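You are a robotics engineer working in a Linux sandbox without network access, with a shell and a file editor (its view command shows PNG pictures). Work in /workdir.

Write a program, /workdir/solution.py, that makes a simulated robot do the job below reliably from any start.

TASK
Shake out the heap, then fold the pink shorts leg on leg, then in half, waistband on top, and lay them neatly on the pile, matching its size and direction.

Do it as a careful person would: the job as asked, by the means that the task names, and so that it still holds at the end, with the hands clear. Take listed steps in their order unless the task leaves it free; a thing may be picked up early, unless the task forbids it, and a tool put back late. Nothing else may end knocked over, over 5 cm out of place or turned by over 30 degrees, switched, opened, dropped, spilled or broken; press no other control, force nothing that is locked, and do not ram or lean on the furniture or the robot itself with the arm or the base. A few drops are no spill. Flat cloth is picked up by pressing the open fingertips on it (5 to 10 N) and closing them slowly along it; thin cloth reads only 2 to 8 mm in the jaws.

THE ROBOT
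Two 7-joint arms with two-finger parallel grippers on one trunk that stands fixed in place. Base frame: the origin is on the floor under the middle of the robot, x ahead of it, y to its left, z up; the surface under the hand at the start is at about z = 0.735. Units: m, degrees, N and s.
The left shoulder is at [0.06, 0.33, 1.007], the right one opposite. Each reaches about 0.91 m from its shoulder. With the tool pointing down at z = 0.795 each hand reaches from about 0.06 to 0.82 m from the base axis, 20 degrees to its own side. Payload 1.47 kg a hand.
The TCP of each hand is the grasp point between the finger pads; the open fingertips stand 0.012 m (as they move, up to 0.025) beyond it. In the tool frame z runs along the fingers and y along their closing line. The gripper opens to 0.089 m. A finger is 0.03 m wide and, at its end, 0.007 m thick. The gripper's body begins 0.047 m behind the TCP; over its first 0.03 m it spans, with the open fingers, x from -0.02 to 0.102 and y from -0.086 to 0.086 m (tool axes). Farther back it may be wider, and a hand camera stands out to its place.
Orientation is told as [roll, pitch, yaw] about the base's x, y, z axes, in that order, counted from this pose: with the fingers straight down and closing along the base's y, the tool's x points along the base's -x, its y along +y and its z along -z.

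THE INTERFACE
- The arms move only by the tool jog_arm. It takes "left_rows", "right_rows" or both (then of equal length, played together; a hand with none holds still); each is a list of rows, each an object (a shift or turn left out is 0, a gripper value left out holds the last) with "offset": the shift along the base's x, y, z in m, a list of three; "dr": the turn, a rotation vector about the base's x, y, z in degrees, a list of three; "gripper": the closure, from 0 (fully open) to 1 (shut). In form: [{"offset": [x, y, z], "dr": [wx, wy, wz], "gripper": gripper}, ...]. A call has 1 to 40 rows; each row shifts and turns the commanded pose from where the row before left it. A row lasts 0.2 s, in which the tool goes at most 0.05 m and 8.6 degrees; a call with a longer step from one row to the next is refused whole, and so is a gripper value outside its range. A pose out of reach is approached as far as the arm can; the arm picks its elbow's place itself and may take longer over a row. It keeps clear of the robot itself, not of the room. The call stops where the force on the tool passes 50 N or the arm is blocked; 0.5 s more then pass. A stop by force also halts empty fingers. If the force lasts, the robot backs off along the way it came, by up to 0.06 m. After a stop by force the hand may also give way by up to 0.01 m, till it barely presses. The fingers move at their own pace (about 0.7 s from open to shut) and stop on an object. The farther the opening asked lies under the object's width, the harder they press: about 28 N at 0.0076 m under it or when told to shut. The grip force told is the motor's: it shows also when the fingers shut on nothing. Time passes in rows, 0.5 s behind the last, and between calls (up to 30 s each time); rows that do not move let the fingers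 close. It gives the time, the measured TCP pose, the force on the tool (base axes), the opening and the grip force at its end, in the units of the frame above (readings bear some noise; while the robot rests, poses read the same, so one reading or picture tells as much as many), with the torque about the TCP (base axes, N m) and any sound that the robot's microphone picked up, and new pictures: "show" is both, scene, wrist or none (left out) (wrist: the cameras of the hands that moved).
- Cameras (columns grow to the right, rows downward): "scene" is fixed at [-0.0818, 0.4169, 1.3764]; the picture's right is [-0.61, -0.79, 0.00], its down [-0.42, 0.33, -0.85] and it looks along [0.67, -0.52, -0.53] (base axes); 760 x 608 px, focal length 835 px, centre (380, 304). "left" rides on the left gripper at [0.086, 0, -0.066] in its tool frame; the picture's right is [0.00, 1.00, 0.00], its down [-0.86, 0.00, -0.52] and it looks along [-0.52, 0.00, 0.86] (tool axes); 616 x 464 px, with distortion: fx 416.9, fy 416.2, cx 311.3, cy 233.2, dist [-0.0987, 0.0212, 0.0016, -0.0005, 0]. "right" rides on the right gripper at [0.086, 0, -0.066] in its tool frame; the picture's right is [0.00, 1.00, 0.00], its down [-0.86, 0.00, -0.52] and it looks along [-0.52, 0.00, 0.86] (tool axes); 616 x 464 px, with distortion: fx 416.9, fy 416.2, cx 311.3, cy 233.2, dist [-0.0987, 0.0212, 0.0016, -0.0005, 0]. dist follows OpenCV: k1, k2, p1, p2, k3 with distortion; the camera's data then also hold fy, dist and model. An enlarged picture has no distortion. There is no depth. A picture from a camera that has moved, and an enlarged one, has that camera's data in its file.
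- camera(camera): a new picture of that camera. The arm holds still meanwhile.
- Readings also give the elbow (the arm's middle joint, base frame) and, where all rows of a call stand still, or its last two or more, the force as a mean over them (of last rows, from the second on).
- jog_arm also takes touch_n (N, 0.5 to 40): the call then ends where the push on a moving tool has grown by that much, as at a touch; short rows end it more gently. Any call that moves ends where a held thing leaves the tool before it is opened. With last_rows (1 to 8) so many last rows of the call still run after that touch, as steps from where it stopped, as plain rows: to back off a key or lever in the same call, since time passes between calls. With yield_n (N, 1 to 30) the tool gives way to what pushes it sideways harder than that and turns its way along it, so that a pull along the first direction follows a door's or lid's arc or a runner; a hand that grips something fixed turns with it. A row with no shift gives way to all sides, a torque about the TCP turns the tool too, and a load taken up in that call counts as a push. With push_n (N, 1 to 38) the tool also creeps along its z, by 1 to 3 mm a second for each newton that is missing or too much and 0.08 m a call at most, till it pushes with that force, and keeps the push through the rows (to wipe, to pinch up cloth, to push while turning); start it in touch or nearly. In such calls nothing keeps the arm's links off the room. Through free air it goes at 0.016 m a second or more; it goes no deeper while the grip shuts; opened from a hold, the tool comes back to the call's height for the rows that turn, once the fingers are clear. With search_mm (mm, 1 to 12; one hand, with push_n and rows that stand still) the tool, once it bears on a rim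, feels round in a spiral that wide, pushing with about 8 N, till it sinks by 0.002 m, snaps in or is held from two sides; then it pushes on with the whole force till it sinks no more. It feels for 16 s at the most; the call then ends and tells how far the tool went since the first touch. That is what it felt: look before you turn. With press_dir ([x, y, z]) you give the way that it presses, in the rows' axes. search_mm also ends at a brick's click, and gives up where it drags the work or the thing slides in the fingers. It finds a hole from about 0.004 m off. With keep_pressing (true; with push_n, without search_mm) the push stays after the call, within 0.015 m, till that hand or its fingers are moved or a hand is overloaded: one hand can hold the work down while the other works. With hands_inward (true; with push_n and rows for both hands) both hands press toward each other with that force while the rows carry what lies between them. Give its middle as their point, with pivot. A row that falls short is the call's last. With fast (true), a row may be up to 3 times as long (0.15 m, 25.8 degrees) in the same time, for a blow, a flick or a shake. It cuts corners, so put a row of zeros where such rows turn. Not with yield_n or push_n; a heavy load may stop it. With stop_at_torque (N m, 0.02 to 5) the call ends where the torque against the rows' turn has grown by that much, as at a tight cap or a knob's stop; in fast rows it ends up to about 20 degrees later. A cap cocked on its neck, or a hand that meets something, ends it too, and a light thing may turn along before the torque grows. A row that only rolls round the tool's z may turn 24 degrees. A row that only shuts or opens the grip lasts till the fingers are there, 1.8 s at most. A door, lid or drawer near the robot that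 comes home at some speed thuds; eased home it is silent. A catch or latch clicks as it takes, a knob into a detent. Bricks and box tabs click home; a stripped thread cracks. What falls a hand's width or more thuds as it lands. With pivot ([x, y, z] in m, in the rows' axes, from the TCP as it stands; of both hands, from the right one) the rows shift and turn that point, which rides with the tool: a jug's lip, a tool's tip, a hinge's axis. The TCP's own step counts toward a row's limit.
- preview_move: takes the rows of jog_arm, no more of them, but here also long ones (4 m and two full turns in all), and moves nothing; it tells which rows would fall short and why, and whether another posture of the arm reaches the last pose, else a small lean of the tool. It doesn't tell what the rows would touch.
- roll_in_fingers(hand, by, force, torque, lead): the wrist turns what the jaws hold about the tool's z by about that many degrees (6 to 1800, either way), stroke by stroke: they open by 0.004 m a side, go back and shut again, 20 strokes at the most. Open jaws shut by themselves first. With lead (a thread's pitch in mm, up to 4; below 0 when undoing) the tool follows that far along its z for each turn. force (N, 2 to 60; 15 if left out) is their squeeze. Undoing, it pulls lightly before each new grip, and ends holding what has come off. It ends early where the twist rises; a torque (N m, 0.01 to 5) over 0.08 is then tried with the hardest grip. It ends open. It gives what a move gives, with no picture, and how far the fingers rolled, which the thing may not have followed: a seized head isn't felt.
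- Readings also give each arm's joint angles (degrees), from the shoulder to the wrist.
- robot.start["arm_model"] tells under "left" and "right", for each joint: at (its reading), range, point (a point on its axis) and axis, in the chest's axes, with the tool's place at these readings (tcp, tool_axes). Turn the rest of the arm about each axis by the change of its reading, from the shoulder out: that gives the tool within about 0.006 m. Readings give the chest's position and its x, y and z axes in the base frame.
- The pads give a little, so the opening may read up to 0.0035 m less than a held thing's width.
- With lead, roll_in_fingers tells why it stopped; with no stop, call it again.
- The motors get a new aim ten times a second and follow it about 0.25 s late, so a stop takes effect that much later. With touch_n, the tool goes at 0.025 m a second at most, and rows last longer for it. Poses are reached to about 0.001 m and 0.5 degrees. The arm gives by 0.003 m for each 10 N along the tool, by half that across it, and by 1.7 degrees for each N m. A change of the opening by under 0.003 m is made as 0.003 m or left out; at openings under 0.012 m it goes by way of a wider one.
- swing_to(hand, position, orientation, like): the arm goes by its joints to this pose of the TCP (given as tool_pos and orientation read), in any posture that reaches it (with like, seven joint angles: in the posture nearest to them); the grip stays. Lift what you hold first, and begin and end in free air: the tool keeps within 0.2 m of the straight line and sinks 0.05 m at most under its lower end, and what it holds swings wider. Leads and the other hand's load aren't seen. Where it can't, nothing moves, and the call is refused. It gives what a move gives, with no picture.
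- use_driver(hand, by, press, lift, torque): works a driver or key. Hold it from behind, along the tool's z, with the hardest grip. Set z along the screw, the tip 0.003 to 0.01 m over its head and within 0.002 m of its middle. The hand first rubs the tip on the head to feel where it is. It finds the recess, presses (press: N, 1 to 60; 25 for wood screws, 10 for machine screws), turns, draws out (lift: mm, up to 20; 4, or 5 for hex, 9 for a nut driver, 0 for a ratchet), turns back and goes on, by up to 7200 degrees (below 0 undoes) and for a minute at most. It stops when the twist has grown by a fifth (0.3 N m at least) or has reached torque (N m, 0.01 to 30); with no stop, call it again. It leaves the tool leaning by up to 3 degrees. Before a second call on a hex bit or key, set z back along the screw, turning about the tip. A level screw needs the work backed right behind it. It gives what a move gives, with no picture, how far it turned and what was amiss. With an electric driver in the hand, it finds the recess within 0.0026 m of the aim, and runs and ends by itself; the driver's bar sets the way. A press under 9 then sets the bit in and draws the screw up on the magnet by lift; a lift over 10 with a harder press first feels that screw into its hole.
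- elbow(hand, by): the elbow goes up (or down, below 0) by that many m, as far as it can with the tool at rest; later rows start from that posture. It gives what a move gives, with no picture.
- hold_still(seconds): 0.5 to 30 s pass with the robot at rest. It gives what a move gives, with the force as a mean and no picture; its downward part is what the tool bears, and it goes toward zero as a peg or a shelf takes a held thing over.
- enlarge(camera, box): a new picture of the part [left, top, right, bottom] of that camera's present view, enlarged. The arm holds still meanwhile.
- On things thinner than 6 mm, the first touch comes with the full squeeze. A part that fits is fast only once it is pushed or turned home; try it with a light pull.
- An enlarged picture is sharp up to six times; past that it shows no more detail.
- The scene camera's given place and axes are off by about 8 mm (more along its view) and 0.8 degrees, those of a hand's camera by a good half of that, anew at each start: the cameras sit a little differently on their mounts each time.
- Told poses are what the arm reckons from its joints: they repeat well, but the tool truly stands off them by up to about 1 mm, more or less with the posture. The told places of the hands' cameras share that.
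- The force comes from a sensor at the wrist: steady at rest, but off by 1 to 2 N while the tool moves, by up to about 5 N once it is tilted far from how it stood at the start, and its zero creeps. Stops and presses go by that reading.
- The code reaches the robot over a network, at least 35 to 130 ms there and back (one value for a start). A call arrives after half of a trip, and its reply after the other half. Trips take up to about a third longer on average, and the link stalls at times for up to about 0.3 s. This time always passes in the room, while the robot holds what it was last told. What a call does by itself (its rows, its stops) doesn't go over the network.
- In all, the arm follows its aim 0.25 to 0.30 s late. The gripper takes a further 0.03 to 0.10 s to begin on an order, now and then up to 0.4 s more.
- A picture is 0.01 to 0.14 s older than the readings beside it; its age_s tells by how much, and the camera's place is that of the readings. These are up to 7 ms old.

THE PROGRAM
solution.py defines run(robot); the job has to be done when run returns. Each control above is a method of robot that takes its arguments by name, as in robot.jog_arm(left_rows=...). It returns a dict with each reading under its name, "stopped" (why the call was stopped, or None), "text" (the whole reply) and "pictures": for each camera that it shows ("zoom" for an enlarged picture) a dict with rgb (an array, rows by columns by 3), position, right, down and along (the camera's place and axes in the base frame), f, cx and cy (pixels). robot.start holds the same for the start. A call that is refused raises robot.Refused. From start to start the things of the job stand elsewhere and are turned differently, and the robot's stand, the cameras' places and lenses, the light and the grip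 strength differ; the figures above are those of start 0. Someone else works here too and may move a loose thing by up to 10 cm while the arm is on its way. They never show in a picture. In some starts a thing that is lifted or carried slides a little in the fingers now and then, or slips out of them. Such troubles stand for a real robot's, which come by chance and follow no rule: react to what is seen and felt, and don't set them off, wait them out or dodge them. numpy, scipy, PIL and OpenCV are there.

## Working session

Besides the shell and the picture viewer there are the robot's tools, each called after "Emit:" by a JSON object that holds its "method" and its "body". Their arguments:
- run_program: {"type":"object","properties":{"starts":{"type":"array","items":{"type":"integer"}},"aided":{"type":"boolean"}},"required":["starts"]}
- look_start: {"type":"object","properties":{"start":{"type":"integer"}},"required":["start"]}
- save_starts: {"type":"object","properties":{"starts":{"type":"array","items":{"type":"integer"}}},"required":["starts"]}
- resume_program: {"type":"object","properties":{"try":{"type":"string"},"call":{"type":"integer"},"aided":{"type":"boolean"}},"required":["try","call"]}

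Start 0 reads:
t: 0.0
left_tool_pos: [0.4698, 0.3294, 1.002]
left_orientation: [0.1, 0.0, 0.3]
left_wrist_force: [0.0, 0.0, 0.0]
left_torque: [0.0, 0.0, 0.0]
left_grip_width: 0.0889
left_grasp_force: 0.2
left_joint angles: [73.3, -31.0, -61.2, 123.0, -28.0, 75.1, -155.9]
left_elbow: [0.067, 0.467, 1.2709]
right_tool_pos: [0.4428, -0.1343, 1.0597]
right_orientation: [0.0, 0.0, 0.0]
right_wrist_force: [0.0, 0.0, 0.0]
right_torque: [0.0, 0.0, 0.0]
right_grip_width: 0.0889
right_grasp_force: 0.0
right_joint angles: [56.1, -10.8, -26.3, 112.0, -4.9, 77.8, -148.7]
right_elbow: [0.074, -0.3502, 1.3041]
chest position: [0.0001, 0.0002, 1.007]
chest axes: [[1.0, 0.0, 0.0], [0.0, 1.0, 0.0], [0.0, 0.0, 1.0]]
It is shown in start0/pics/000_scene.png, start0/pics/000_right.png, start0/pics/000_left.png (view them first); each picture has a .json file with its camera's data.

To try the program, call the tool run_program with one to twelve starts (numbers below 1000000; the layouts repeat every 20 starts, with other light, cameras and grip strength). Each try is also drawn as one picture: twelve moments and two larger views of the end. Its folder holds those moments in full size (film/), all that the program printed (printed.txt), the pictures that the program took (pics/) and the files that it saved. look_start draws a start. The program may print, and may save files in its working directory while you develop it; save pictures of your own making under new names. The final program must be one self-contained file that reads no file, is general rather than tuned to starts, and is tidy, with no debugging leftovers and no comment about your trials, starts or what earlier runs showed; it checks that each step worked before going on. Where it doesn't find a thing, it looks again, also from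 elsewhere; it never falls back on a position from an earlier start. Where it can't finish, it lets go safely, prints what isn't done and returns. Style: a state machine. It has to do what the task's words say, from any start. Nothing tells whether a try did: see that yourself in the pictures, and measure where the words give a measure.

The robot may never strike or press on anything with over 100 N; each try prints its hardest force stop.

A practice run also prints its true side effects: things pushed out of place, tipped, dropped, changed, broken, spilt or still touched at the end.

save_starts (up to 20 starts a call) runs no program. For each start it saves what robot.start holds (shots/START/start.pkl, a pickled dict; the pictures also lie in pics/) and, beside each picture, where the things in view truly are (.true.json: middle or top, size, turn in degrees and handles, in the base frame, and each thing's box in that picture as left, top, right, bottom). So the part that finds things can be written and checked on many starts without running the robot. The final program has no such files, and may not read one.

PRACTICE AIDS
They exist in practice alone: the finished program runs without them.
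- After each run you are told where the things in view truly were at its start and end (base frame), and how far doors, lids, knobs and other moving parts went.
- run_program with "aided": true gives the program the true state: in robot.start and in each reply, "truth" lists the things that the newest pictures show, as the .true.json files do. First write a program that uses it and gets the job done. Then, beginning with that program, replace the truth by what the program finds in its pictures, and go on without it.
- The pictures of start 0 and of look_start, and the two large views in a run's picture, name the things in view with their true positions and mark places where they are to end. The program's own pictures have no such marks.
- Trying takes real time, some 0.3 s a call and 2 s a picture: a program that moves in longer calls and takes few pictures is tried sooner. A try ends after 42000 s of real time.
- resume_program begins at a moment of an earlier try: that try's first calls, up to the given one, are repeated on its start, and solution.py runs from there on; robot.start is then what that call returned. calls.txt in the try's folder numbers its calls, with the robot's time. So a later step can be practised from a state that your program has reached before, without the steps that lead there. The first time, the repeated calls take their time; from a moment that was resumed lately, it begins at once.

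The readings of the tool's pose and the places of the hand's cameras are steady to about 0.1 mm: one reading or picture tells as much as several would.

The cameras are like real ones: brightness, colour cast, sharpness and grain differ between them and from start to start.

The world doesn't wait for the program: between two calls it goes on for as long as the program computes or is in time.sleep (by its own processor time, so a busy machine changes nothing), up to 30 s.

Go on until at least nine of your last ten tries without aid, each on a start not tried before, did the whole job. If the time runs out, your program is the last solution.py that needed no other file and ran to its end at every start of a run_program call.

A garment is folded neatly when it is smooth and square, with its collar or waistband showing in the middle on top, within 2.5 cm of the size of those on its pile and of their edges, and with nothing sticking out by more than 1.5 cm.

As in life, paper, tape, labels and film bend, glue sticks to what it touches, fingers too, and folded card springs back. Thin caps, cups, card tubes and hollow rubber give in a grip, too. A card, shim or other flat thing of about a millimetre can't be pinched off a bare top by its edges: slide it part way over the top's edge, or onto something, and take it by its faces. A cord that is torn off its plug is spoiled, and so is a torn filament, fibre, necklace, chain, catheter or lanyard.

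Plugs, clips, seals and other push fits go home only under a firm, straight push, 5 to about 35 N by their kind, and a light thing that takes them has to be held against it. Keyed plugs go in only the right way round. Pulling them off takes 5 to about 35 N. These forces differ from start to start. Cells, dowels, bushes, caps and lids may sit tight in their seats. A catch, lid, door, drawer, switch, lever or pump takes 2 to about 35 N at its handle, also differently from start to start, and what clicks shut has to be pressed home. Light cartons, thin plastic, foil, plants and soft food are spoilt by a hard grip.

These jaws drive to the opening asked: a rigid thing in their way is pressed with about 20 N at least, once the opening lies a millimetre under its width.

```bash
cd /workdir; ls -laR . | head -50; cat start0/pics/*.json; nproc; free -g; python3 -c "import cv2, scipy, numpy; print(cv2.__version__, scipy.__version__, numpy.__version__)"; pip list 2>/dev/null
```

```text
.:
total 16
drwxr-xr-x  4 agent agent 4096 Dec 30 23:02 .
drwxr-xr-x 22 root  root  4096 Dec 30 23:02 ..
drwxr-xr-x  2 agent agent 4096 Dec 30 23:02 pics
drwxr-xr-x  3 agent agent 4096 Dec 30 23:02 start0

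./pics:
total 8
drwxr-xr-x 2 agent agent 4096 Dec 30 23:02 .
drwxr-xr-x 4 agent agent 4096 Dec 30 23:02 ..

./start0:
total 12
drwxr-xr-x 3 agent agent 4096 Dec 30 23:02 .
drwxr-xr-x 4 agent agent 4096 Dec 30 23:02 ..
drwxr-xr-x 2 agent agent 4096 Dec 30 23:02 pics

./start0/pics:
total 1356
drwxr-xr-x 2 agent agent   4096 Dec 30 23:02 .
drwxr-xr-x 3 agent agent   4096 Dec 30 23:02 ..
-rw-r--r-- 1 agent agent    273 Jan  1  1970 000_left.json
-rw-r--r-- 1 agent agent 338977 Jan  1  1970 000_left.png
-rw-r--r-- 1 agent agent    272 Jan  1  1970 000_right.json
-rw-r--r-- 1 agent agent 382828 Jan  1  1970 000_right.png
-rw-r--r-- 1 agent agent    200 Jan  1  1970 000_scene.json
-rw-r--r-- 1 agent agent 642064 Jan  1  1970 000_scene.png
{"position": [0.3828, 0.3291, 1.0679], "right": [-0.006, 1.0, 0.0027], "down": [0.8564, 0.0038, 0.5164], "along": [0.5164, 0.0055, -0.8564], "f": 416.9, "cx": 311.3, "cy": 233.2, "fy": 416.2, "dist": [-0.0987, 0.0212, 0.0016, -0.0005, 0], "model": "radial", "age_s": 0.017}{"position": [0.3562, -0.1348, 1.1246], "right": [-0.0014, 1.0, 0.0], "down": [0.8562, 0.0011, 0.5167], "along": [0.5167, 0.0007, -0.8562], "f": 416.9, "cx": 311.3, "cy": 233.2, "fy": 416.2, "dist": [-0.0987, 0.0212, 0.0016, -0.0005, 0], "model": "radial", "age_s": 0.036}{"position": [-0.0818, 0.4169, 1.3764], "right": [-0.6137, -0.7895, 0.0], "down": [-0.4218, 0.3278, -0.8454], "along": [0.6674, -0.5188, -0.5342], "f": 835.2, "cx": 380.0, "cy": 304.0, "age_s": 0.034}2
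               total        used        free      shared  buff/cache   available
Mem:               3           0           3           0           0           3
Swap:              0           0           0
4.12.0 1.16.1 2.3.5
```

View /workdir/start0/pics/000_scene.png

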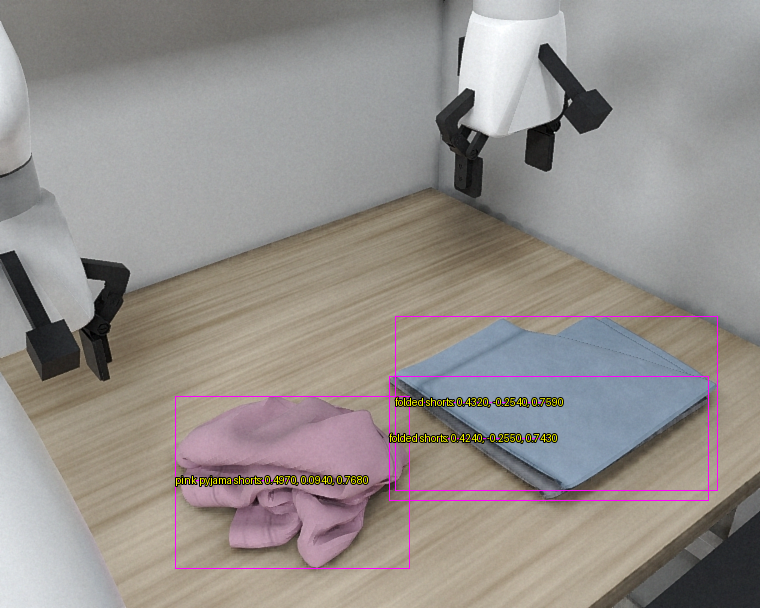

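View /workdir/start0/pics/000_right.png

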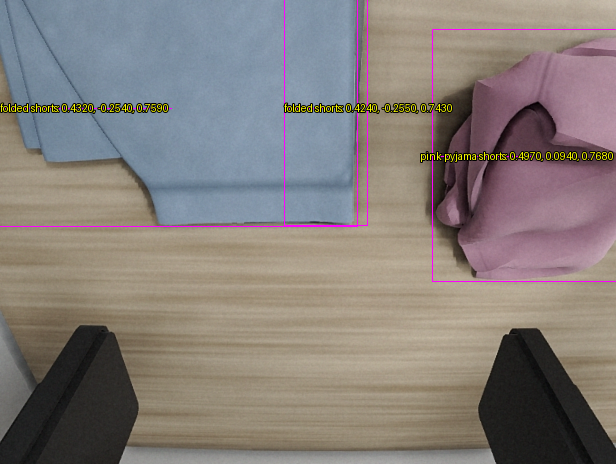

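View /workdir/start0/pics/000_left.png

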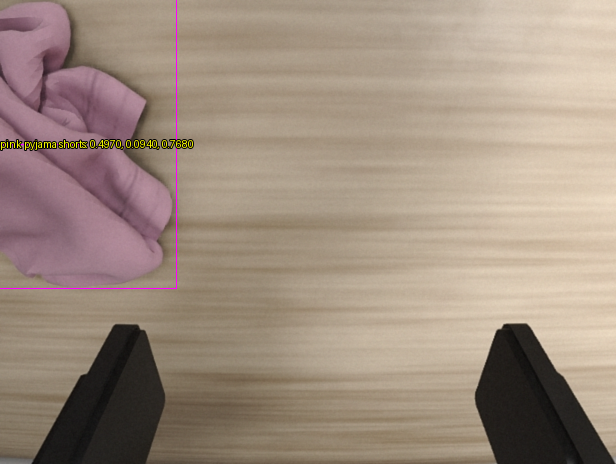

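Emit:
{"method": "save_starts", "body": {"starts": [0,1,2,3,4,5,6,7,8,9,10,11,12,13,14,15,16,17,18,19]}}

```text
shots/0: start.pkl, pics/000_scene.true.json, pics/000_right.true.json, pics/000_left.true.json
shots/1: start.pkl, pics/000_scene.true.json, pics/000_right.true.json, pics/000_left.true.json
shots/2: start.pkl, pics/000_scene.true.json, pics/000_right.true.json, pics/000_left.true.json
shots/3: start.pkl, pics/000_scene.true.json, pics/000_right.true.json, pics/000_left.true.json
shots/4: start.pkl, pics/000_scene.true.json, pics/000_right.true.json, pics/000_left.true.json
shots/5: start.pkl, pics/000_scene.true.json, pics/000_right.true.json, pics/000_left.true.json
shots/6: start.pkl, pics/000_scene.true.json, pics/000_right.true.json, pics/000_left.true.json
shots/7: start.pkl, pics/000_scene.true.json, pics/000_right.true.json, pics/000_left.true.json
shots/8: start.pkl, pics/000_scene.true.json, pics/000_right.true.json, pics/000_left.true.json
shots/9: start.pkl, pics/000_scene.true.json, pics/000_right.true.json, pics/000_left.true.json
shots/10: start.pkl, pics/000_scene.true.json, pics/000_right.true.json, pics/000_left.true.json
shots/11: start.pkl, pics/000_scene.true.json, pics/000_right.true.json, pics/000_left.true.json
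shots/12: start.pkl, pics/000_scene.true.json, pics/000_right.true.json, pics/000_left.true.json
shots/13: start.pkl, pics/000_scene.true.json, pics/000_right.true.json, pics/000_left.true.json
shots/14: start.pkl, pics/000_scene.true.json, pics/000_right.true.json, pics/000_left.true.json
shots/15: start.pkl, pics/000_scene.true.json, pics/000_right.true.json, pics/000_left.true.json
shots/16: start.pkl, pics/000_scene.true.json, pics/000_right.true.json, pics/000_left.true.json
shots/17: start.pkl, pics/000_scene.true.json, pics/000_right.true.json, pics/000_left.true.json
shots/18: start.pkl, pics/000_scene.true.json, pics/000_right.true.json, pics/000_left.true.json
shots/19: start.pkl, pics/000_scene.true.json, pics/000_right.true.json, pics/000_left.true.json
```

```bash
cd /workdir; ls shots shots/0 shots/0/pics; cat shots/0/pics/*.true.json
```

```text
shots:
0
1
10
11
12
13
14
15
16
17
18
19
2
3
4
5
6
7
8
9

shots/0:
pics
start.pkl

shots/0/pics:
000_left.json
000_left.png
000_left.true.json
000_right.json
000_right.png
000_right.true.json
000_scene.json
000_scene.png
000_scene.true.json
{"time_s": 0.0, "things": [{"name": "pink pyjama shorts", "centre": [0.497, 0.094, 0.768], "corners": [[0.392, 0.149, 0.736], [0.423, 0.001, 0.769], [0.646, 0.056, 0.737], [0.621, 0.175, 0.738]], "top_z": 0.85, "own_corners": [[0.487, 0.048, 0.736], [0.616, 0.057, 0.736], [0.615, 0.162, 0.74], [0.467, 0.187, 0.737]], "lies_open": 0.18, "neck": [0.573, 0.114, 0.736], "box": [-10, -5, 176, 288]}, {"name": "folded shorts", "centre": [0.432, -0.254, 0.759], "size": [0.317, 0.278, 0.016], "yaw": -88.0, "tilt": 0, "foot_top_z": [0.751, 0.767]}, {"name": "folded shorts", "centre": [0.424, -0.255, 0.743], "size": [0.317, 0.278, 0.016], "yaw": -91.0, "tilt": 0, "foot_top_z": [0.732, 0.753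]}]}{"time_s": 0.0, "things": [{"name": "pink pyjama shorts", "centre": [0.497, 0.094, 0.768], "corners": [[0.392, 0.149, 0.736], [0.423, 0.001, 0.769], [0.646, 0.056, 0.737], [0.621, 0.175, 0.738]], "top_z": 0.85, "own_corners": [[0.487, 0.048, 0.736], [0.616, 0.057, 0.736], [0.615, 0.162, 0.74], [0.467, 0.187, 0.737]], "lies_open": 0.18, "neck": [0.573, 0.114, 0.736], "box": [432, 29, 632, 281]}, {"name": "folded shorts", "centre": [0.432, -0.254, 0.759], "size": [0.317, 0.278, 0.016], "yaw": -88.0, "tilt": 0, "foot_top_z": [0.751, 0.767], "box": [-11, -12, 357, 226]}, {"name": "folded shorts", "centre": [0.424, -0.255, 0.743], "size": [0.317, 0.278, 0.016], "yaw": -91.0, "tilt": 0, "foot_top_z": [0.732, 0.753], "box": [284, -12, 367, 225]}]}{"time_s": 0.0, "things": [{"name": "pink pyjama shorts", "centre": [0.497, 0.094, 0.768], "corners": [[0.392, 0.149, 0.736], [0.423, 0.001, 0.769], [0.646, 0.056, 0.737], [0.621, 0.175, 0.738]], "top_z": 0.85, "own_corners": [[0.487, 0.048, 0.736], [0.616, 0.057, 0.736], [0.615, 0.162, 0.74], [0.467, 0.187, 0.737]], "lies_open": 0.18, "neck": [0.573, 0.114, 0.736], "box": [175, 396, 409, 568]}, {"name": "folded shorts", "centre": [0.432, -0.254, 0.759], "size": [0.317, 0.278, 0.016], "yaw": -88.0, "tilt": 0, "foot_top_z": [0.751, 0.767], "box": [395, 316, 717, 490]}, {"name": "folded shorts", "centre": [0.424, -0.255, 0.743], "size": [0.317, 0.278, 0.016], "yaw": -91.0, "tilt": 0, "foot_top_z": [0.732, 0.753], "box": [389, 376, 708, 500]}]}
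```

```bash
cd /workdir; mkdir -p dev; cat > dev/montage.py <<'E'
import sys, cv2, numpy as np
def montage(files, out, cols=4, w=480, labels=None):
    ims=[]
    for i,f in enumerate(files):
        im=cv2.imread(f) if isinstance(f,str) else f
        h=int(im.shape[0]*w/im.shape[1])
        im=cv2.resize(im,(w,h),interpolation=cv2.INTER_AREA)
        lab=labels[i] if labels else (f[-28:] if isinstance(f,str) else str(i))
        cv2.putText(im,str(lab),(3,14),cv2.FONT_HERSHEY_SIMPLEX,0.45,(0,0,255),1)
        ims.append(im)
    H=max(i.shape[0] for i in ims)
    ims=[cv2.copyMakeBorder(i,0,H-i.shape[0],0,0,cv2.BORDER_CONSTANT) for i in ims]
    while len(ims)%cols: ims.append(np.zeros_like(ims[0]))
    cv2.imwrite(out,np.vstack([np.hstack(ims[r:r+cols]) for r in range(0,len(ims),cols)]))
if __name__=="__main__":
    montage(sys.argv[4:],sys.argv[1],int(sys.argv[2]),int(sys.argv[3]))
E
python3 dev/montage.py /tmp/m.jpg 5 400 $(for i in $(seq 0 19); do echo shots/$i/pics/000_scene.png; done)
python3 - <<'E'
import json,pickle
for i in range(20):
    t=json.load(open(f'shots/{i}/pics/000_scene.true.json'))
    s=pickle.load(open(f'shots/{i}/start.pkl','rb'))
    print(i, s['left_tool_pos'], s['right_tool_pos'], s['chest position'], s['pictures']['scene']['position'], s['pictures']['scene']['f'])
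    for th in t['things']:
        print('    ',th['name'],th['centre'],th.get('size'),th.get('yaw'),th.get('foot_top_z'),th.get('top_z'),th.get('lies_open'))
s=pickle.load(open('shots/0/start.pkl','rb'))
print(s.keys()); print(s['text']); print(s['arm_model'])
E
```

```text
0 [0.4698, 0.3294, 1.002] [0.4428, -0.1343, 1.0597] [0.0001, 0.0002, 1.007] [-0.0818  0.4169  1.3764] 835.2
     pink pyjama shorts [0.497, 0.094, 0.768] None None None 0.85 0.18
     folded shorts [0.432, -0.254, 0.759] [0.317, 0.278, 0.016] -88.0 [0.751, 0.767] None None
     folded shorts [0.424, -0.255, 0.743] [0.317, 0.278, 0.016] -91.0 [0.732, 0.753] None None
1 [0.3487, 0.1773, 1.1001] [0.3814, -0.0883, 1.1009] [-0.0, 0.0001, 1.0071] [ 0.6336 -0.396   1.3636] 835.2
     pink pyjama shorts [0.509, 0.087, 0.769] None None None 0.834 0.18
     folded shorts [0.455, -0.206, 0.759] [0.317, 0.278, 0.016] -77.0 [0.751, 0.767] None None
     folded shorts [0.45, -0.201, 0.743] [0.317, 0.278, 0.016] -80.0 [0.732, 0.753] None None
2 [0.4127, 0.2107, 1.0737] [0.4541, -0.0879, 1.0026] [-0.0, -0.0, 1.0072] [0.0714 0.3289 1.4504] 835.2
     pink pyjama shorts [0.509, 0.087, 0.769] None None None 0.834 0.18
     folded shorts [0.492, -0.277, 0.759] [0.317, 0.278, 0.016] -104.0 [0.751, 0.767] None None
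     folded shorts [0.492, -0.266, 0.743] [0.317, 0.278, 0.016] -107.0 [0.732, 0.753] None None
3 [0.4107, 0.213, 1.0593] [0.3872, -0.0592, 1.0697] [-0.0002, 0.0001, 1.007] [0.0061 0.3549 1.3956] 835.2
     pink pyjama shorts [0.509, 0.087, 0.769] None None None 0.834 0.18
     folded shorts [0.485, -0.289, 0.759] [0.317, 0.278, 0.016] -95.0 [0.751, 0.767] None None
     folded shorts [0.477, -0.284, 0.743] [0.317, 0.278, 0.016] -97.0 [0.732, 0.753] None None
4 [0.3989, 0.2351, 1.1071] [0.386, -0.0671, 1.0935] [0.0001, 0.0001, 1.0069] [0.628  0.4661 1.4279] 835.2
     pink pyjama shorts [0.509, 0.087, 0.769] None None None 0.834 0.18
     folded shorts [0.426, -0.263, 0.759] [0.317, 0.278, 0.016] -95.0 [0.751, 0.767] None None
     folded shorts [0.419, -0.258, 0.743] [0.317, 0.278, 0.016] -98.0 [0.732, 0.753] None None
5 [0.4346, 0.3099, 1.0104] [0.3867, -0.0642, 1.1034] [0.0, -0.0001, 1.0072] [0.1874 0.6611 1.3183] 835.2
     pink pyjama shorts [0.509, 0.087, 0.769] None None None 0.834 0.18
     folded shorts [0.48, -0.252, 0.759] [0.317, 0.278, 0.016] -79.0 [0.751, 0.767] None None
     folded shorts [0.475, -0.247, 0.743] [0.317, 0.278, 0.016] -81.0 [0.732, 0.753] None None
6 [0.4585, 0.3514, 1.0471] [0.3878, -0.0537, 1.0957] [0.0001, 0.0001, 1.0069] [ 0.6053 -0.3383  1.3853] 835.2
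     pink pyjama shorts [0.509, 0.087, 0.769] None None None 0.834 0.18
     folded shorts [0.41, -0.232, 0.759] [0.317, 0.278, 0.016] -85.0 [0.751, 0.767] None None
     folded shorts [0.403, -0.231, 0.743] [0.317, 0.278, 0.016] -87.0 [0.732, 0.753] None None
7 [0.3884, 0.2515, 1.1075] [0.3888, -0.047, 1.0486] [0.0001, -0.0001, 1.0068] [0.6155 0.5181 1.4125] 835.2
     pink pyjama shorts [0.527, 0.113, 0.769] None None None 0.834 0.18
     folded shorts [0.504, -0.226, 0.759] [0.317, 0.278, 0.016] -89.0 [0.751, 0.767] None None
     folded shorts [0.496, -0.228, 0.743] [0.317, 0.278, 0.016] -92.0 [0.732, 0.753] None None
8 [0.4283, 0.2455, 1.0967] [0.4582, -0.0639, 1.0266] [0.0, 0.0001, 1.007] [ 0.6427 -0.318   1.3958] 835.2
     pink pyjama shorts [0.509, 0.087, 0.769] None None None 0.834 0.18
     folded shorts [0.446, -0.264, 0.759] [0.317, 0.278, 0.016] -111.0 [0.751, 0.767] None None
     folded shorts [0.451, -0.251, 0.743] [0.317, 0.278, 0.016] -113.0 [0.732, 0.753] None None
9 [0.3899, 0.2494, 1.0483] [0.4552, -0.085, 1.0208] [-0.0, -0.0, 1.007] [-0.0705  0.3964  1.2881] 835.2
     pink pyjama shorts [0.509, 0.087, 0.769] None None None 0.834 0.18
     folded shorts [0.417, -0.314, 0.759] [0.317, 0.278, 0.016] -81.0 [0.751, 0.767] None None
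     folded shorts [0.411, -0.31, 0.743] [0.317, 0.278, 0.016] -83.0 [0.732, 0.753] None None
10 [0.4485, 0.3246, 1.0235] [0.3868, -0.0649, 1.1021] [0.0001, -0.0, 1.0069] [0.0741 0.4516 1.4593] 835.2
     pink pyjama shorts [0.527, 0.113, 0.769] None None None 0.834 0.18
     folded shorts [0.518, -0.271, 0.759] [0.317, 0.278, 0.016] -81.0 [0.751, 0.767] None None
     folded shorts [0.512, -0.268, 0.743] [0.317, 0.278, 0.016] -84.0 [0.732, 0.753] None None
11 [0.446, 0.2617, 0.9983] [0.3866, -0.0639, 1.0958] [-0.0, -0.0001, 1.0071] [0.0498 0.3719 1.4517] 835.2
     pink pyjama shorts [0.497, 0.094, 0.768] None None None 0.85 0.18
     folded shorts [0.466, -0.314, 0.759] [0.317, 0.278, 0.016] -87.0 [0.751, 0.767] None None
     folded shorts [0.458, -0.315, 0.743] [0.317, 0.278, 0.016] -89.0 [0.732, 0.753] None None
12 [0.4589, 0.2736, 1.0004] [0.3882, -0.0528, 1.0622] [-0.0, -0.0, 1.007] [0.634  0.5129 1.4018] 835.2
     pink pyjama shorts [0.527, 0.113, 0.769] None None None 0.834 0.18
     folded shorts [0.458, -0.308, 0.759] [0.317, 0.278, 0.016] -82.0 [0.751, 0.767] None None
     folded shorts [0.451, -0.306, 0.743] [0.317, 0.278, 0.016] -85.0 [0.732, 0.753] None None
13 [0.4206, 0.305, 1.0573] [0.4463, -0.1225, 1.0263] [-0.0, 0.0, 1.007] [0.0359 0.3438 1.4592] 835.2
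     pink pyjama shorts [0.527, 0.113, 0.769] None None None 0.834 0.18
     folded shorts [0.462, -0.252, 0.759] [0.317, 0.278, 0.016] -76.0 [0.751, 0.767] None None
     folded shorts [0.455, -0.245, 0.743] [0.317, 0.278, 0.016] -79.0 [0.732, 0.753] None None
14 [0.4066, 0.2211, 1.0863] [0.4469, -0.1209, 1.0175] [0.0001, 0.0001, 1.0069] [ 0.6553 -0.2108  1.4864] 835.2
     pink pyjama shorts [0.497, 0.094, 0.768] None None None 0.85 0.18
     folded shorts [0.478, -0.278, 0.759] [0.317, 0.278, 0.016] -97.0 [0.751, 0.767] None None
     folded shorts [0.472, -0.271, 0.743] [0.317, 0.278, 0.016] -100.0 [0.732, 0.753] None None
15 [0.4004, 0.2323, 1.08] [0.4434, -0.1305, 1.0129] [-0.0001, 0.0002, 1.007] [0.0651 0.3299 1.4568] 835.2
     pink pyjama shorts [0.509, 0.087, 0.769] None None None 0.834 0.18
     folded shorts [0.505, -0.232, 0.759] [0.317, 0.278, 0.016] -72.0 [0.751, 0.767] None None
     folded shorts [0.494, -0.224, 0.743] [0.317, 0.278, 0.016] -75.0 [0.732, 0.753] None None
16 [0.4049, 0.2245, 1.0566] [0.4435, -0.132, 1.0101] [-0.0001, -0.0001, 1.007] [0.0949 0.3277 1.46  ] 835.2
     pink pyjama shorts [0.509, 0.087, 0.769] None None None 0.834 0.18
     folded shorts [0.477, -0.311, 0.759] [0.317, 0.278, 0.016] -89.0 [0.751, 0.767] None None
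     folded shorts [0.469, -0.313, 0.743] [0.317, 0.278, 0.016] -92.0 [0.732, 0.753] None None
17 [0.414, 0.3205, 1.0664] [0.4854, -0.087, 1.08] [0.0001, -0.0001, 1.007] [ 0.6552 -0.2592  1.4738] 835.2
     pink pyjama shorts [0.509, 0.087, 0.769] None None None 0.834 0.18
     folded shorts [0.462, -0.277, 0.759] [0.317, 0.278, 0.016] -89.0 [0.751, 0.767] None None
     folded shorts [0.454, -0.279, 0.743] [0.317, 0.278, 0.016] -91.0 [0.732, 0.753] None None
18 [0.3906, 0.2483, 1.0991] [0.376, -0.1105, 1.0668] [-0.0001, 0.0002, 1.0071] [ 0.5905 -0.3079  1.4743] 835.2
     pink pyjama shorts [0.527, 0.113, 0.769] None None None 0.834 0.18
     folded shorts [0.43, -0.296, 0.759] [0.317, 0.278, 0.016] -83.0 [0.751, 0.767] None None
     folded shorts [0.424, -0.294, 0.743] [0.317, 0.278, 0.016] -86.0 [0.732, 0.753] None None
19 [0.3853, 0.2559, 1.0906] [0.3781, -0.1027, 1.0997] [0.0, 0.0001, 1.007] [0.6071 0.5416 1.3844] 835.2
     pink pyjama shorts [0.509, 0.087, 0.769] None None None 0.834 0.18
     folded shorts [0.461, -0.228, 0.759] [0.317, 0.278, 0.016] -79.0 [0.751, 0.767] None None
     folded shorts [0.455, -0.223, 0.743] [0.317, 0.278, 0.016] -81.0 [0.732, 0.753] None None
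dict_keys(['stopped', 'text', 't', 'left_tool_pos', 'left_orientation', 'left_wrist_force', 'left_torque', 'left_grip_width', 'left_grasp_force', 'left_joint angles', 'left_elbow', 'right_tool_pos', 'right_orientation', 'right_wrist_force', 'right_torque', 'right_grip_width', 'right_grasp_force', 'right_joint angles', 'right_elbow', 'chest position', 'chest axes', 'pictures', 'arm_model'])
t: 0.0
left_tool_pos: [0.4698, 0.3294, 1.002]
left_orientation: [0.1, 0.0, 0.3]
left_wrist_force: [0.0, 0.0, 0.0]
left_torque: [0.0, 0.0, 0.0]
left_grip_width: 0.0889
left_grasp_force: 0.2
left_joint angles: [73.3, -31.0, -61.2, 123.0, -28.0, 75.1, -155.9]
left_elbow: [0.067, 0.467, 1.2709]
right_tool_pos: [0.4428, -0.1343, 1.0597]
right_orientation: [0.0, 0.0, 0.0]
right_wrist_force: [0.0, 0.0, 0.0]
right_torque: [0.0, 0.0, 0.0]
right_grip_width: 0.0889
right_grasp_force: 0.0
right_joint angles: [56.1, -10.8, -26.3, 112.0, -4.9, 77.8, -148.7]
right_elbow: [0.074, -0.3502, 1.3041]
chest position: [0.0001, 0.0002, 1.007]
chest axes: [[1.0, 0.0, 0.0], [0.0, 1.0, 0.0], [0.0, 0.0, 1.0]]
{'left': {'at': [73.31, -31.02, -61.18, 122.99, -27.98, 75.12, -155.9], 'range': [[-175.0, 175.0], [-116.0, 118.0], [-175.0, 175.0], [-3.0, 181.0], [-175.0, 175.0], [-95.0, 178.0], [-175.0, 175.0]], 'point': [[0.06, 0.33, 0.0], [0.06, 0.33, 0.0], [0.0166, 0.4746, 0.2511], [0.0669, 0.4671, 0.2641], [0.4005, 0.3596, 0.2419], [0.4005, 0.3596, 0.2419], [0.47, 0.3292, 0.1448]], 'axis': [[0.0, 0.0, -1.0], [0.9579, 0.2872, 0.0], [0.148, -0.4937, -0.857], [0.2461, 0.8576, -0.4515], [-0.884, 0.3896, 0.2582], [0.4038, 0.9148, 0.002], [0.0005, -0.0024, 1.0]], 'slides': [False, False, False, False, False, False, False], 'tcp': [0.4699, 0.3295, -0.005], 'tool_axes': [[-1.0, -0.0049, 0.0005], [-0.0049, 1.0, 0.0024], [-0.0005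, 0.0024, -1.0]]}, 'right': {'at': [56.07, -10.8, -26.26, 111.99, -4.87, 77.77, -148.74], 'range': [[-175.0, 175.0], [-116.0, 118.0], [-175.0, 175.0], [-3.0, 181.0], [-175.0, 175.0], [-95.0, 178.0], [-175.0, 175.0]], 'point': [[0.06, -0.33, 0.0], [0.06, -0.33, 0.0], [0.0294, -0.3755, 0.2878], [0.0745, -0.3501, 0.2966], [0.378, -0.1736, 0.2995], [0.378, -0.1736, 0.2995], [0.443, -0.1342, 0.2025]], 'axis': [[0.0, 0.0, 1.0], [-0.8298, 0.5581, 0.0], [-0.1045, -0.1554, 0.9823], [-0.5015, 0.8612, 0.0829], [0.8355, 0.5069, -0.212], [-0.5188, 0.8549, -0.0001], [-0.0001, -0.0002, -1.0]], 'slides': [False, False, False, False, False, False, False], 'tcp': [0.443, -0.1342, 0.0527], 'tool_axes': [[-1.0, 0.0002, 0.0001], [0.0002, 1.0, -0.0002], [-0.0001, -0.0002, -1.0]]}}
```

View /tmp/m.jpg

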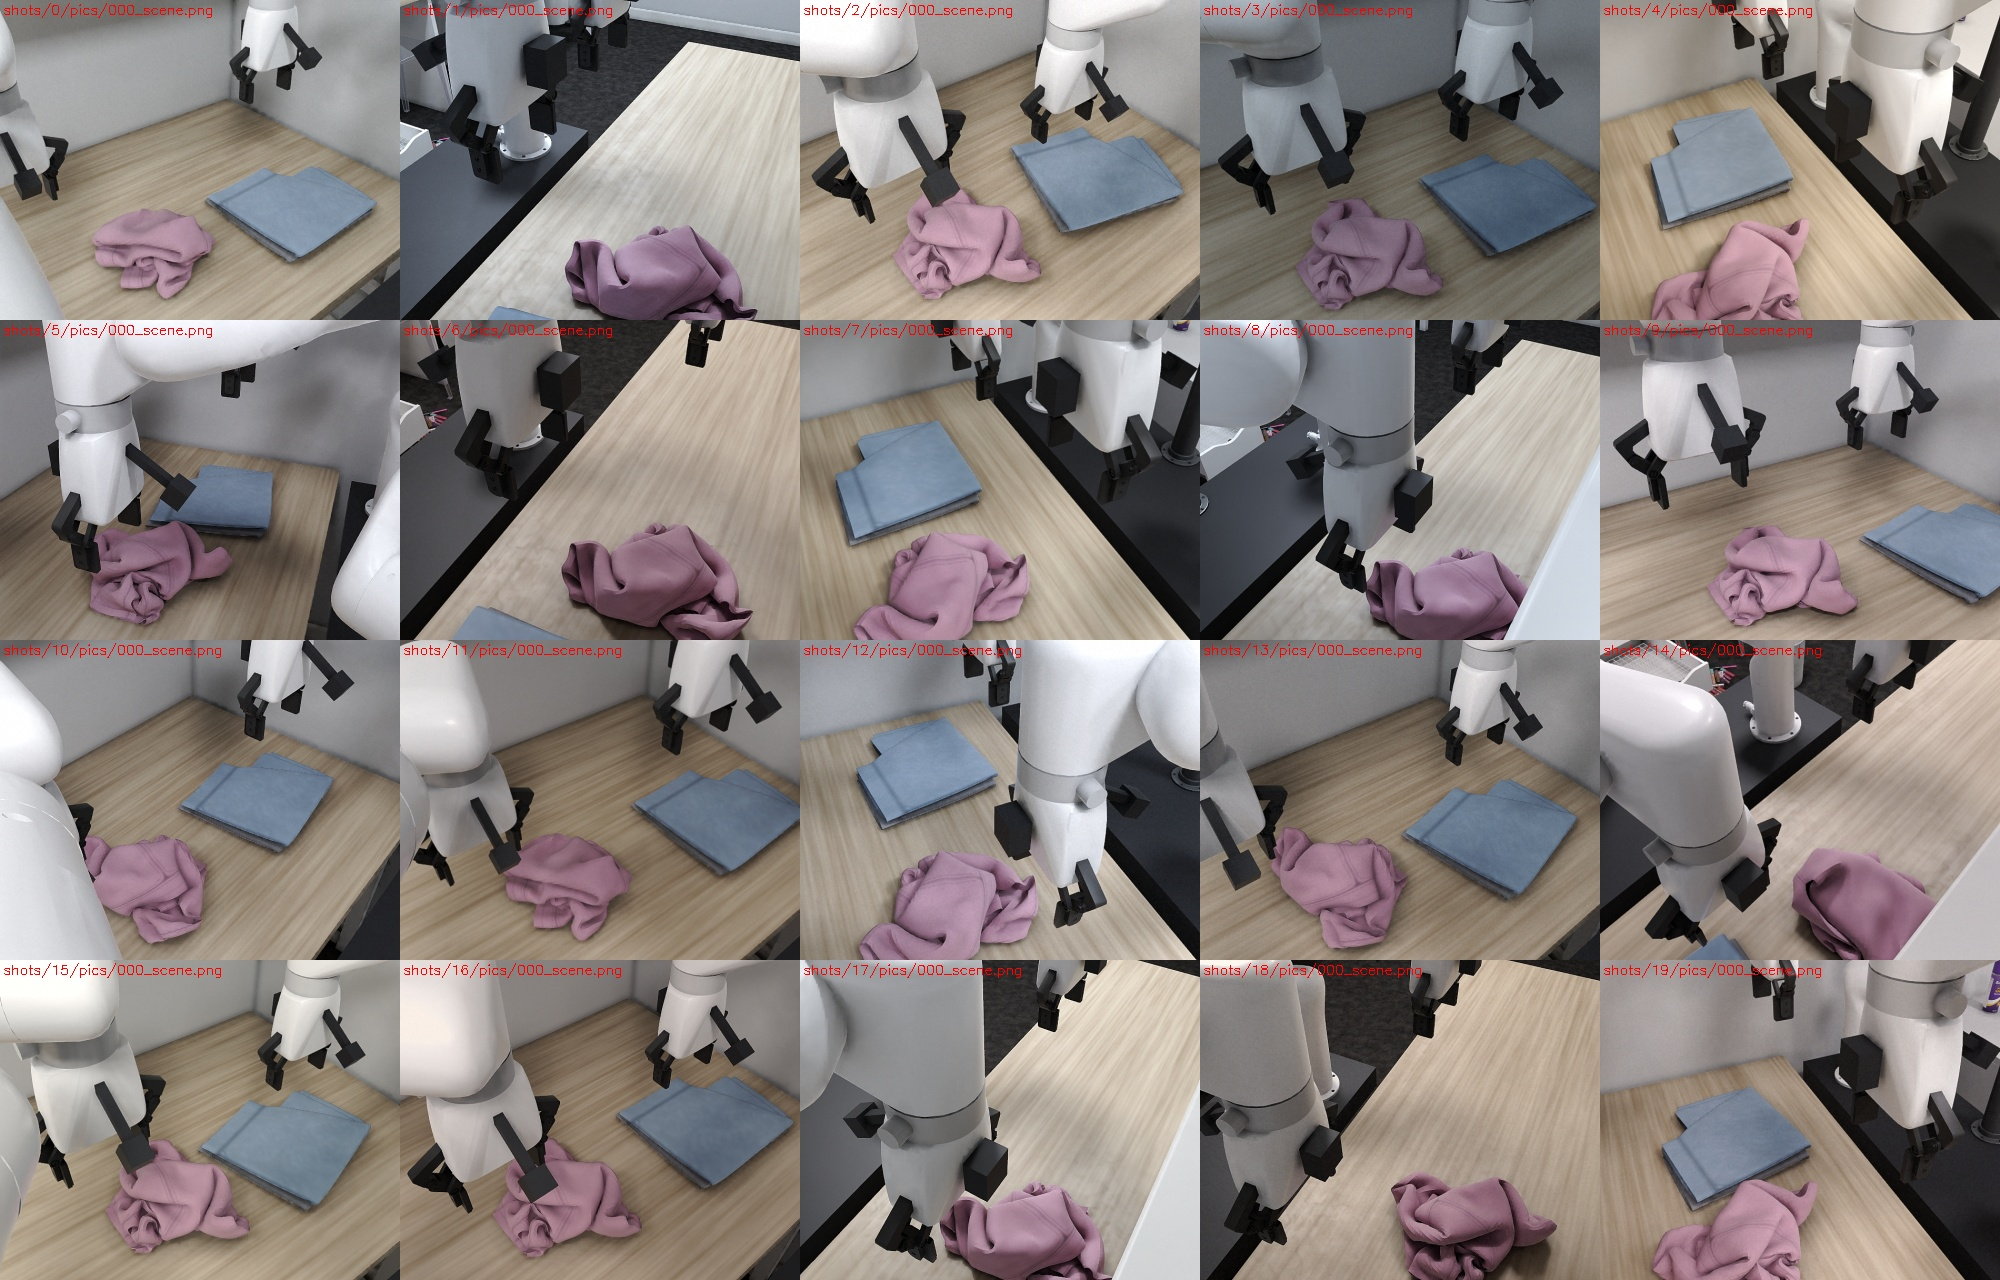

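```bash
cd /workdir; python3 dev/montage.py /tmp/m.jpg 5 400 $(for i in $(seq 0 19); do echo shots/$i/pics/000_right.png; done); python3 dev/montage.py /tmp/m2.jpg 5 400 $(for i in $(seq 0 19); do echo shots/$i/pics/000_left.png; done); for i in 1 7; do cat shots/$i/pics/000_scene.true.json; echo; done
```

```text
{"time_s": 0.0, "things": [{"name": "pink pyjama shorts", "centre": [0.509, 0.087, 0.769], "corners": [[0.46, 0.199, 0.738], [0.369, 0.008, 0.764], [0.639, 0.025, 0.768], [0.568, 0.202, 0.75]], "top_z": 0.834, "own_corners": [[0.465, 0.066, 0.736], [0.577, 0.055, 0.736], [0.587, 0.049, 0.761], [0.47, 0.049, 0.757]], "lies_open": 0.18, "neck": [0.592, 0.088, 0.779], "box": [313, 428, 679, 608]}, {"name": "folded shorts", "centre": [0.455, -0.206, 0.759], "size": [0.317, 0.278, 0.016], "yaw": -77.0, "tilt": 0, "foot_top_z": [0.751, 0.767], "box": [167, 581, 295, 608]}, {"name": "folded shorts", "centre": [0.45, -0.201, 0.743], "size": [0.317, 0.278, 0.016], "yaw": -80.0, "tilt": 0, "foot_top_z": [0.732, 0.753], "box": [207, 585, 259, 599]}]}
{"time_s": 0.0, "things": [{"name": "pink pyjama shorts", "centre": [0.527, 0.113, 0.769], "corners": [[0.397, 0.175, 0.768], [0.468, -0.002, 0.75], [0.576, 0.001, 0.738], [0.667, 0.192, 0.764]], "top_z": 0.834, "own_corners": [[0.571, 0.134, 0.736], [0.459, 0.145, 0.736], [0.449, 0.151, 0.761], [0.566, 0.151, 0.757]], "lies_open": 0.18, "neck": [0.443, 0.112, 0.779], "box": [102, 402, 436, 608]}, {"name": "folded shorts", "centre": [0.504, -0.226, 0.759], "size": [0.317, 0.278, 0.016], "yaw": -89.0, "tilt": 0, "foot_top_z": [0.751, 0.767], "box": [67, 190, 346, 416]}, {"name": "folded shorts", "centre": [0.496, -0.228, 0.743], "size": [0.317, 0.278, 0.016], "yaw": -92.0, "tilt": 0, "foot_top_z": [0.732, 0.753], "box": [67,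 242, 340, 431]}]}
```

View /tmp/m.jpg

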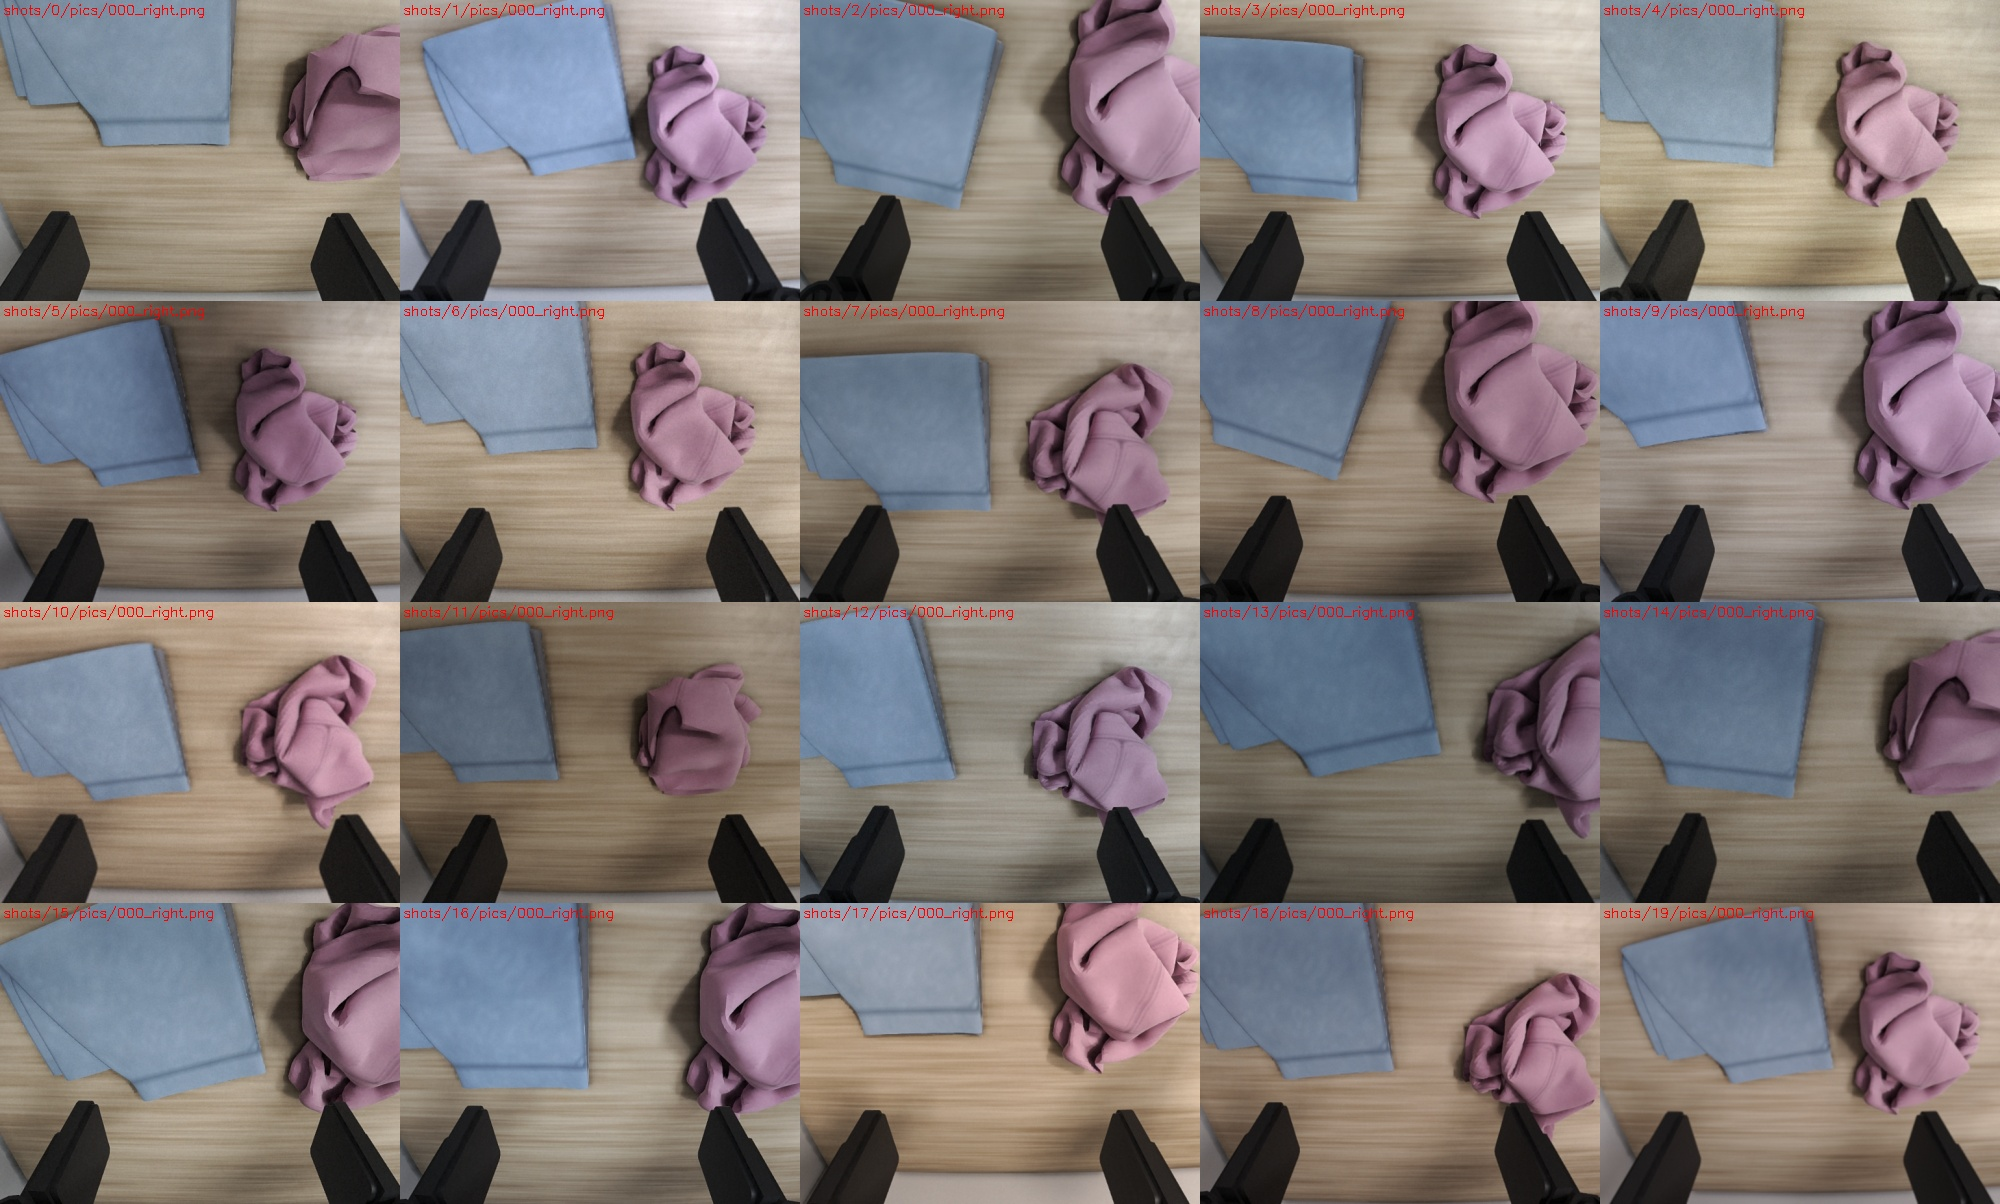

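Emit:
{"method": "look_start", "body": {"start": 7}}

```text
t: 0.0
left_tool_pos: [0.3884, 0.2515, 1.1075]
left_orientation: [0.0, 0.0, 0.0]
left_wrist_force: [0.0, 0.0, 0.0]
left_torque: [0.0, 0.0, 0.0]
left_grip_width: 0.0888
left_grasp_force: 0.0
left_joint angles: [50.6, -30.8, -26.5, 118.8, -13.2, 89.3, -152.5]
left_elbow: [0.0081, 0.4298, 1.2831]
right_tool_pos: [0.3888, -0.047, 1.0486]
right_orientation: [0.0, 0.0, 0.0]
right_wrist_force: [0.0, 0.0, 0.0]
right_torque: [0.0, 0.0, 0.0]
right_grip_width: 0.0888
right_grasp_force: 0.0
right_joint angles: [36.4, -8.9, 4.0, 113.1, 0.6, 75.7, -139.8]
right_elbow: [0.063, -0.323, 1.305]
chest position: [0.0001, -0.0001, 1.0068]
chest axes: [[1.0, 0.0, 0.0], [0.0, 1.0, 0.0], [0.0, 0.0, 1.0]]
pictures: runs/002_start7/pics/000_scene.png, runs/002_start7/pics/000_right.png, runs/002_start7/pics/000_left.png
```

```bash
cd /workdir; cat > dev/base.py <<'E'
import time
import numpy as np
import cv2
from scipy.spatial.transform import Rotation as Rot

R0 = np.diag([-1.0, 1.0, -1.0])
TABLE = 0.735
def A(*v): return np.array(v, float)
def rpy(r=0, p=0, y=0): return Rot.from_euler('xyz', [r, p, y], degrees=True).as_matrix() @ R0
def rotv(v): return Rot.from_rotvec(v, degrees=True).as_matrix()
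def frame(z, x):
    z = np.array(z, float); z /= np.linalg.norm(z)
    x = np.array(x, float); x -= z * (x @ z); x /= np.linalg.norm(x)
    return np.column_stack([x, np.cross(z, x), z])
CAM_P = A(0.086, 0, -0.066)
CAM_R = np.column_stack([A(0, 1, 0), A(-0.8563, 0, -0.5165), A(-0.5165, 0, 0.8563)])
def cam_pose(pos, along, down):
    along = np.array(along, float); along /= np.linalg.norm(along)
    down = np.array(down, float); down -= along * (down @ along); down /= np.linalg.norm(down)
    R = np.column_stack([np.cross(down, along), down, along]) @ CAM_R.T
    return np.array(pos, float) - R @ CAM_P, R

class Bot:
    def __init__(s, robot):
        s.r = robot; s.last = dict(robot.start); s.t0 = time.time(); s.n = 0
    def pos(s, h): return np.array(s.last[h + '_tool_pos'], float)
    def rot(s, h): return rpy(*s.last[h + '_orientation'])
    def width(s, h): return s.last[h + '_grip_width']
    def force(s, h): return np.array(s.last[h + '_wrist_force'], float)
    def take(s, res, tag=''):
        s.last.update(res); s.n += 1
        L = s.last
        print('#%d %s t=%.1f real=%.0f' % (s.n, tag, L['t'], time.time() - s.t0), 'STOP ' + str(res['stopped']) if res.get('stopped') else '')
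        for h in ('left', 'right'):
            if h + '_tool_pos' in res:
                print('   ', h[0], L[h + '_tool_pos'], L[h + '_orientation'], 'w', L[h + '_grip_width'], 'F', L[h + '_wrist_force'], 'q', [int(q) for q in L[h + '_joint angles']])
        if 'truth' in res:
            for th in res['truth']:
                if 'pink' in th.get('name', ''): print('    truth', {k: v for k, v in th.items() if k not in ('name', 'box')})
        return res
    def jog(s, tag='', **kw): return s.take(s.r.jog_arm(**kw), tag)
    def rows(s, h, way, n, p=None, R=None):
        p = s.pos(h) if p is None else p; R = s.rot(h) if R is None else R
        out = []
        for (q, Q, g), k in zip(way, n):
            q = p if q is None else np.array(q, float); Q = R if Q is None else Q
            d = (q - p) / k; w = Rot.from_matrix(Q @ R.T).as_rotvec(degrees=True) / k
            for i in range(k):
                row = {'offset': d.tolist(), 'dr': w.tolist()}
                if g is not None: row['gripper'] = float(g)
                out.append(row)
            p, R = q, Q
        return out
    def path(s, left=None, right=None, step=0.045, turn=8.0, tag='', show=None, **kw):
        ways = {h: [tuple(w) + (None,) * (3 - len(w)) for w in way] for h, way in (('left', left), ('right', right)) if way is not None}
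        m = len(next(iter(ways.values()))); n = [1] * m
        for h, way in ways.items():
            p, R = s.pos(h), s.rot(h)
            for i, (q, Q, g) in enumerate(way):
                q = p if q is None else np.array(q, float); Q = R if Q is None else Q
                n[i] = max(n[i], int(np.ceil(np.linalg.norm(q - p) / step - 1e-6)), int(np.ceil(np.degrees(Rot.from_matrix(Q @ R.T).magnitude()) / turn - 1e-6)))
                p, R = q, Q
        rows = {h + '_rows': s.rows(h, way, n) for h, way in ways.items()}
        N = sum(n)
        for i in range(0, N, 40):
            k2 = dict(kw)
            if show and i + 40 >= N: k2['show'] = show
            res = s.jog(tag, **{k: v[i:i + 40] for k, v in rows.items()}, **k2)
            if res.get('stopped'): break
        return res
    def go(s, h, p=None, R=None, g=None, **kw): return s.path(**{h: [(p, R, g)]}, **kw)
    def grip(s, h, g, **kw): return s.jog('grip', **{h + '_rows': [{'gripper': g}]}, **kw)
    def pic(s, cam): 
        res = s.r.camera(camera=cam); s.n += 1
        print('#%d pic %s real=%.0f' % (s.n, cam, time.time() - s.t0))
        for th in res.get('truth', []):
            if 'pink' in th.get('name', ''): print('    truth', {k: v for k, v in th.items() if k not in ('name', 'box')})
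        return res['pictures'][cam]
E
cat > dev/e1.py <<'E'
def run(robot):
    b = Bot(robot)
    import os; print(os.getcwd(), os.listdir('.'))
    print(robot.start.get('truth'))
    b.path(left=[cam_pose([0.5, 0.35, 1.35], [0, 0, -1], [1, 0, 0])], right=[cam_pose([0.48, -0.25, 1.3], [0, 0, -1], [1, 0, 0])], show='both')
    print(b.last['text'])
    b.go('left', [0.5, 0.1, 0.9], rpy())
    b.go('left', [0.5, 0.1, 0.76], step=0.02, touch_n=4)
    print(b.last['text'])
    b.grip('left', 1.0, show='both')
    b.go('left', [0.5, 0.1, 1.1], show='both')
    b.path(left=[([0.5, 0.2, 1.45], rpy(0, -80, 0))], right=[cam_pose([0.45, -0.4, 1.15], [0.05, 0.6, 0], [0, 0, -1])], show='both')
    print(b.last['text'])
E
cat dev/base.py dev/e1.py > solution.py
```

```text
(no output)
```

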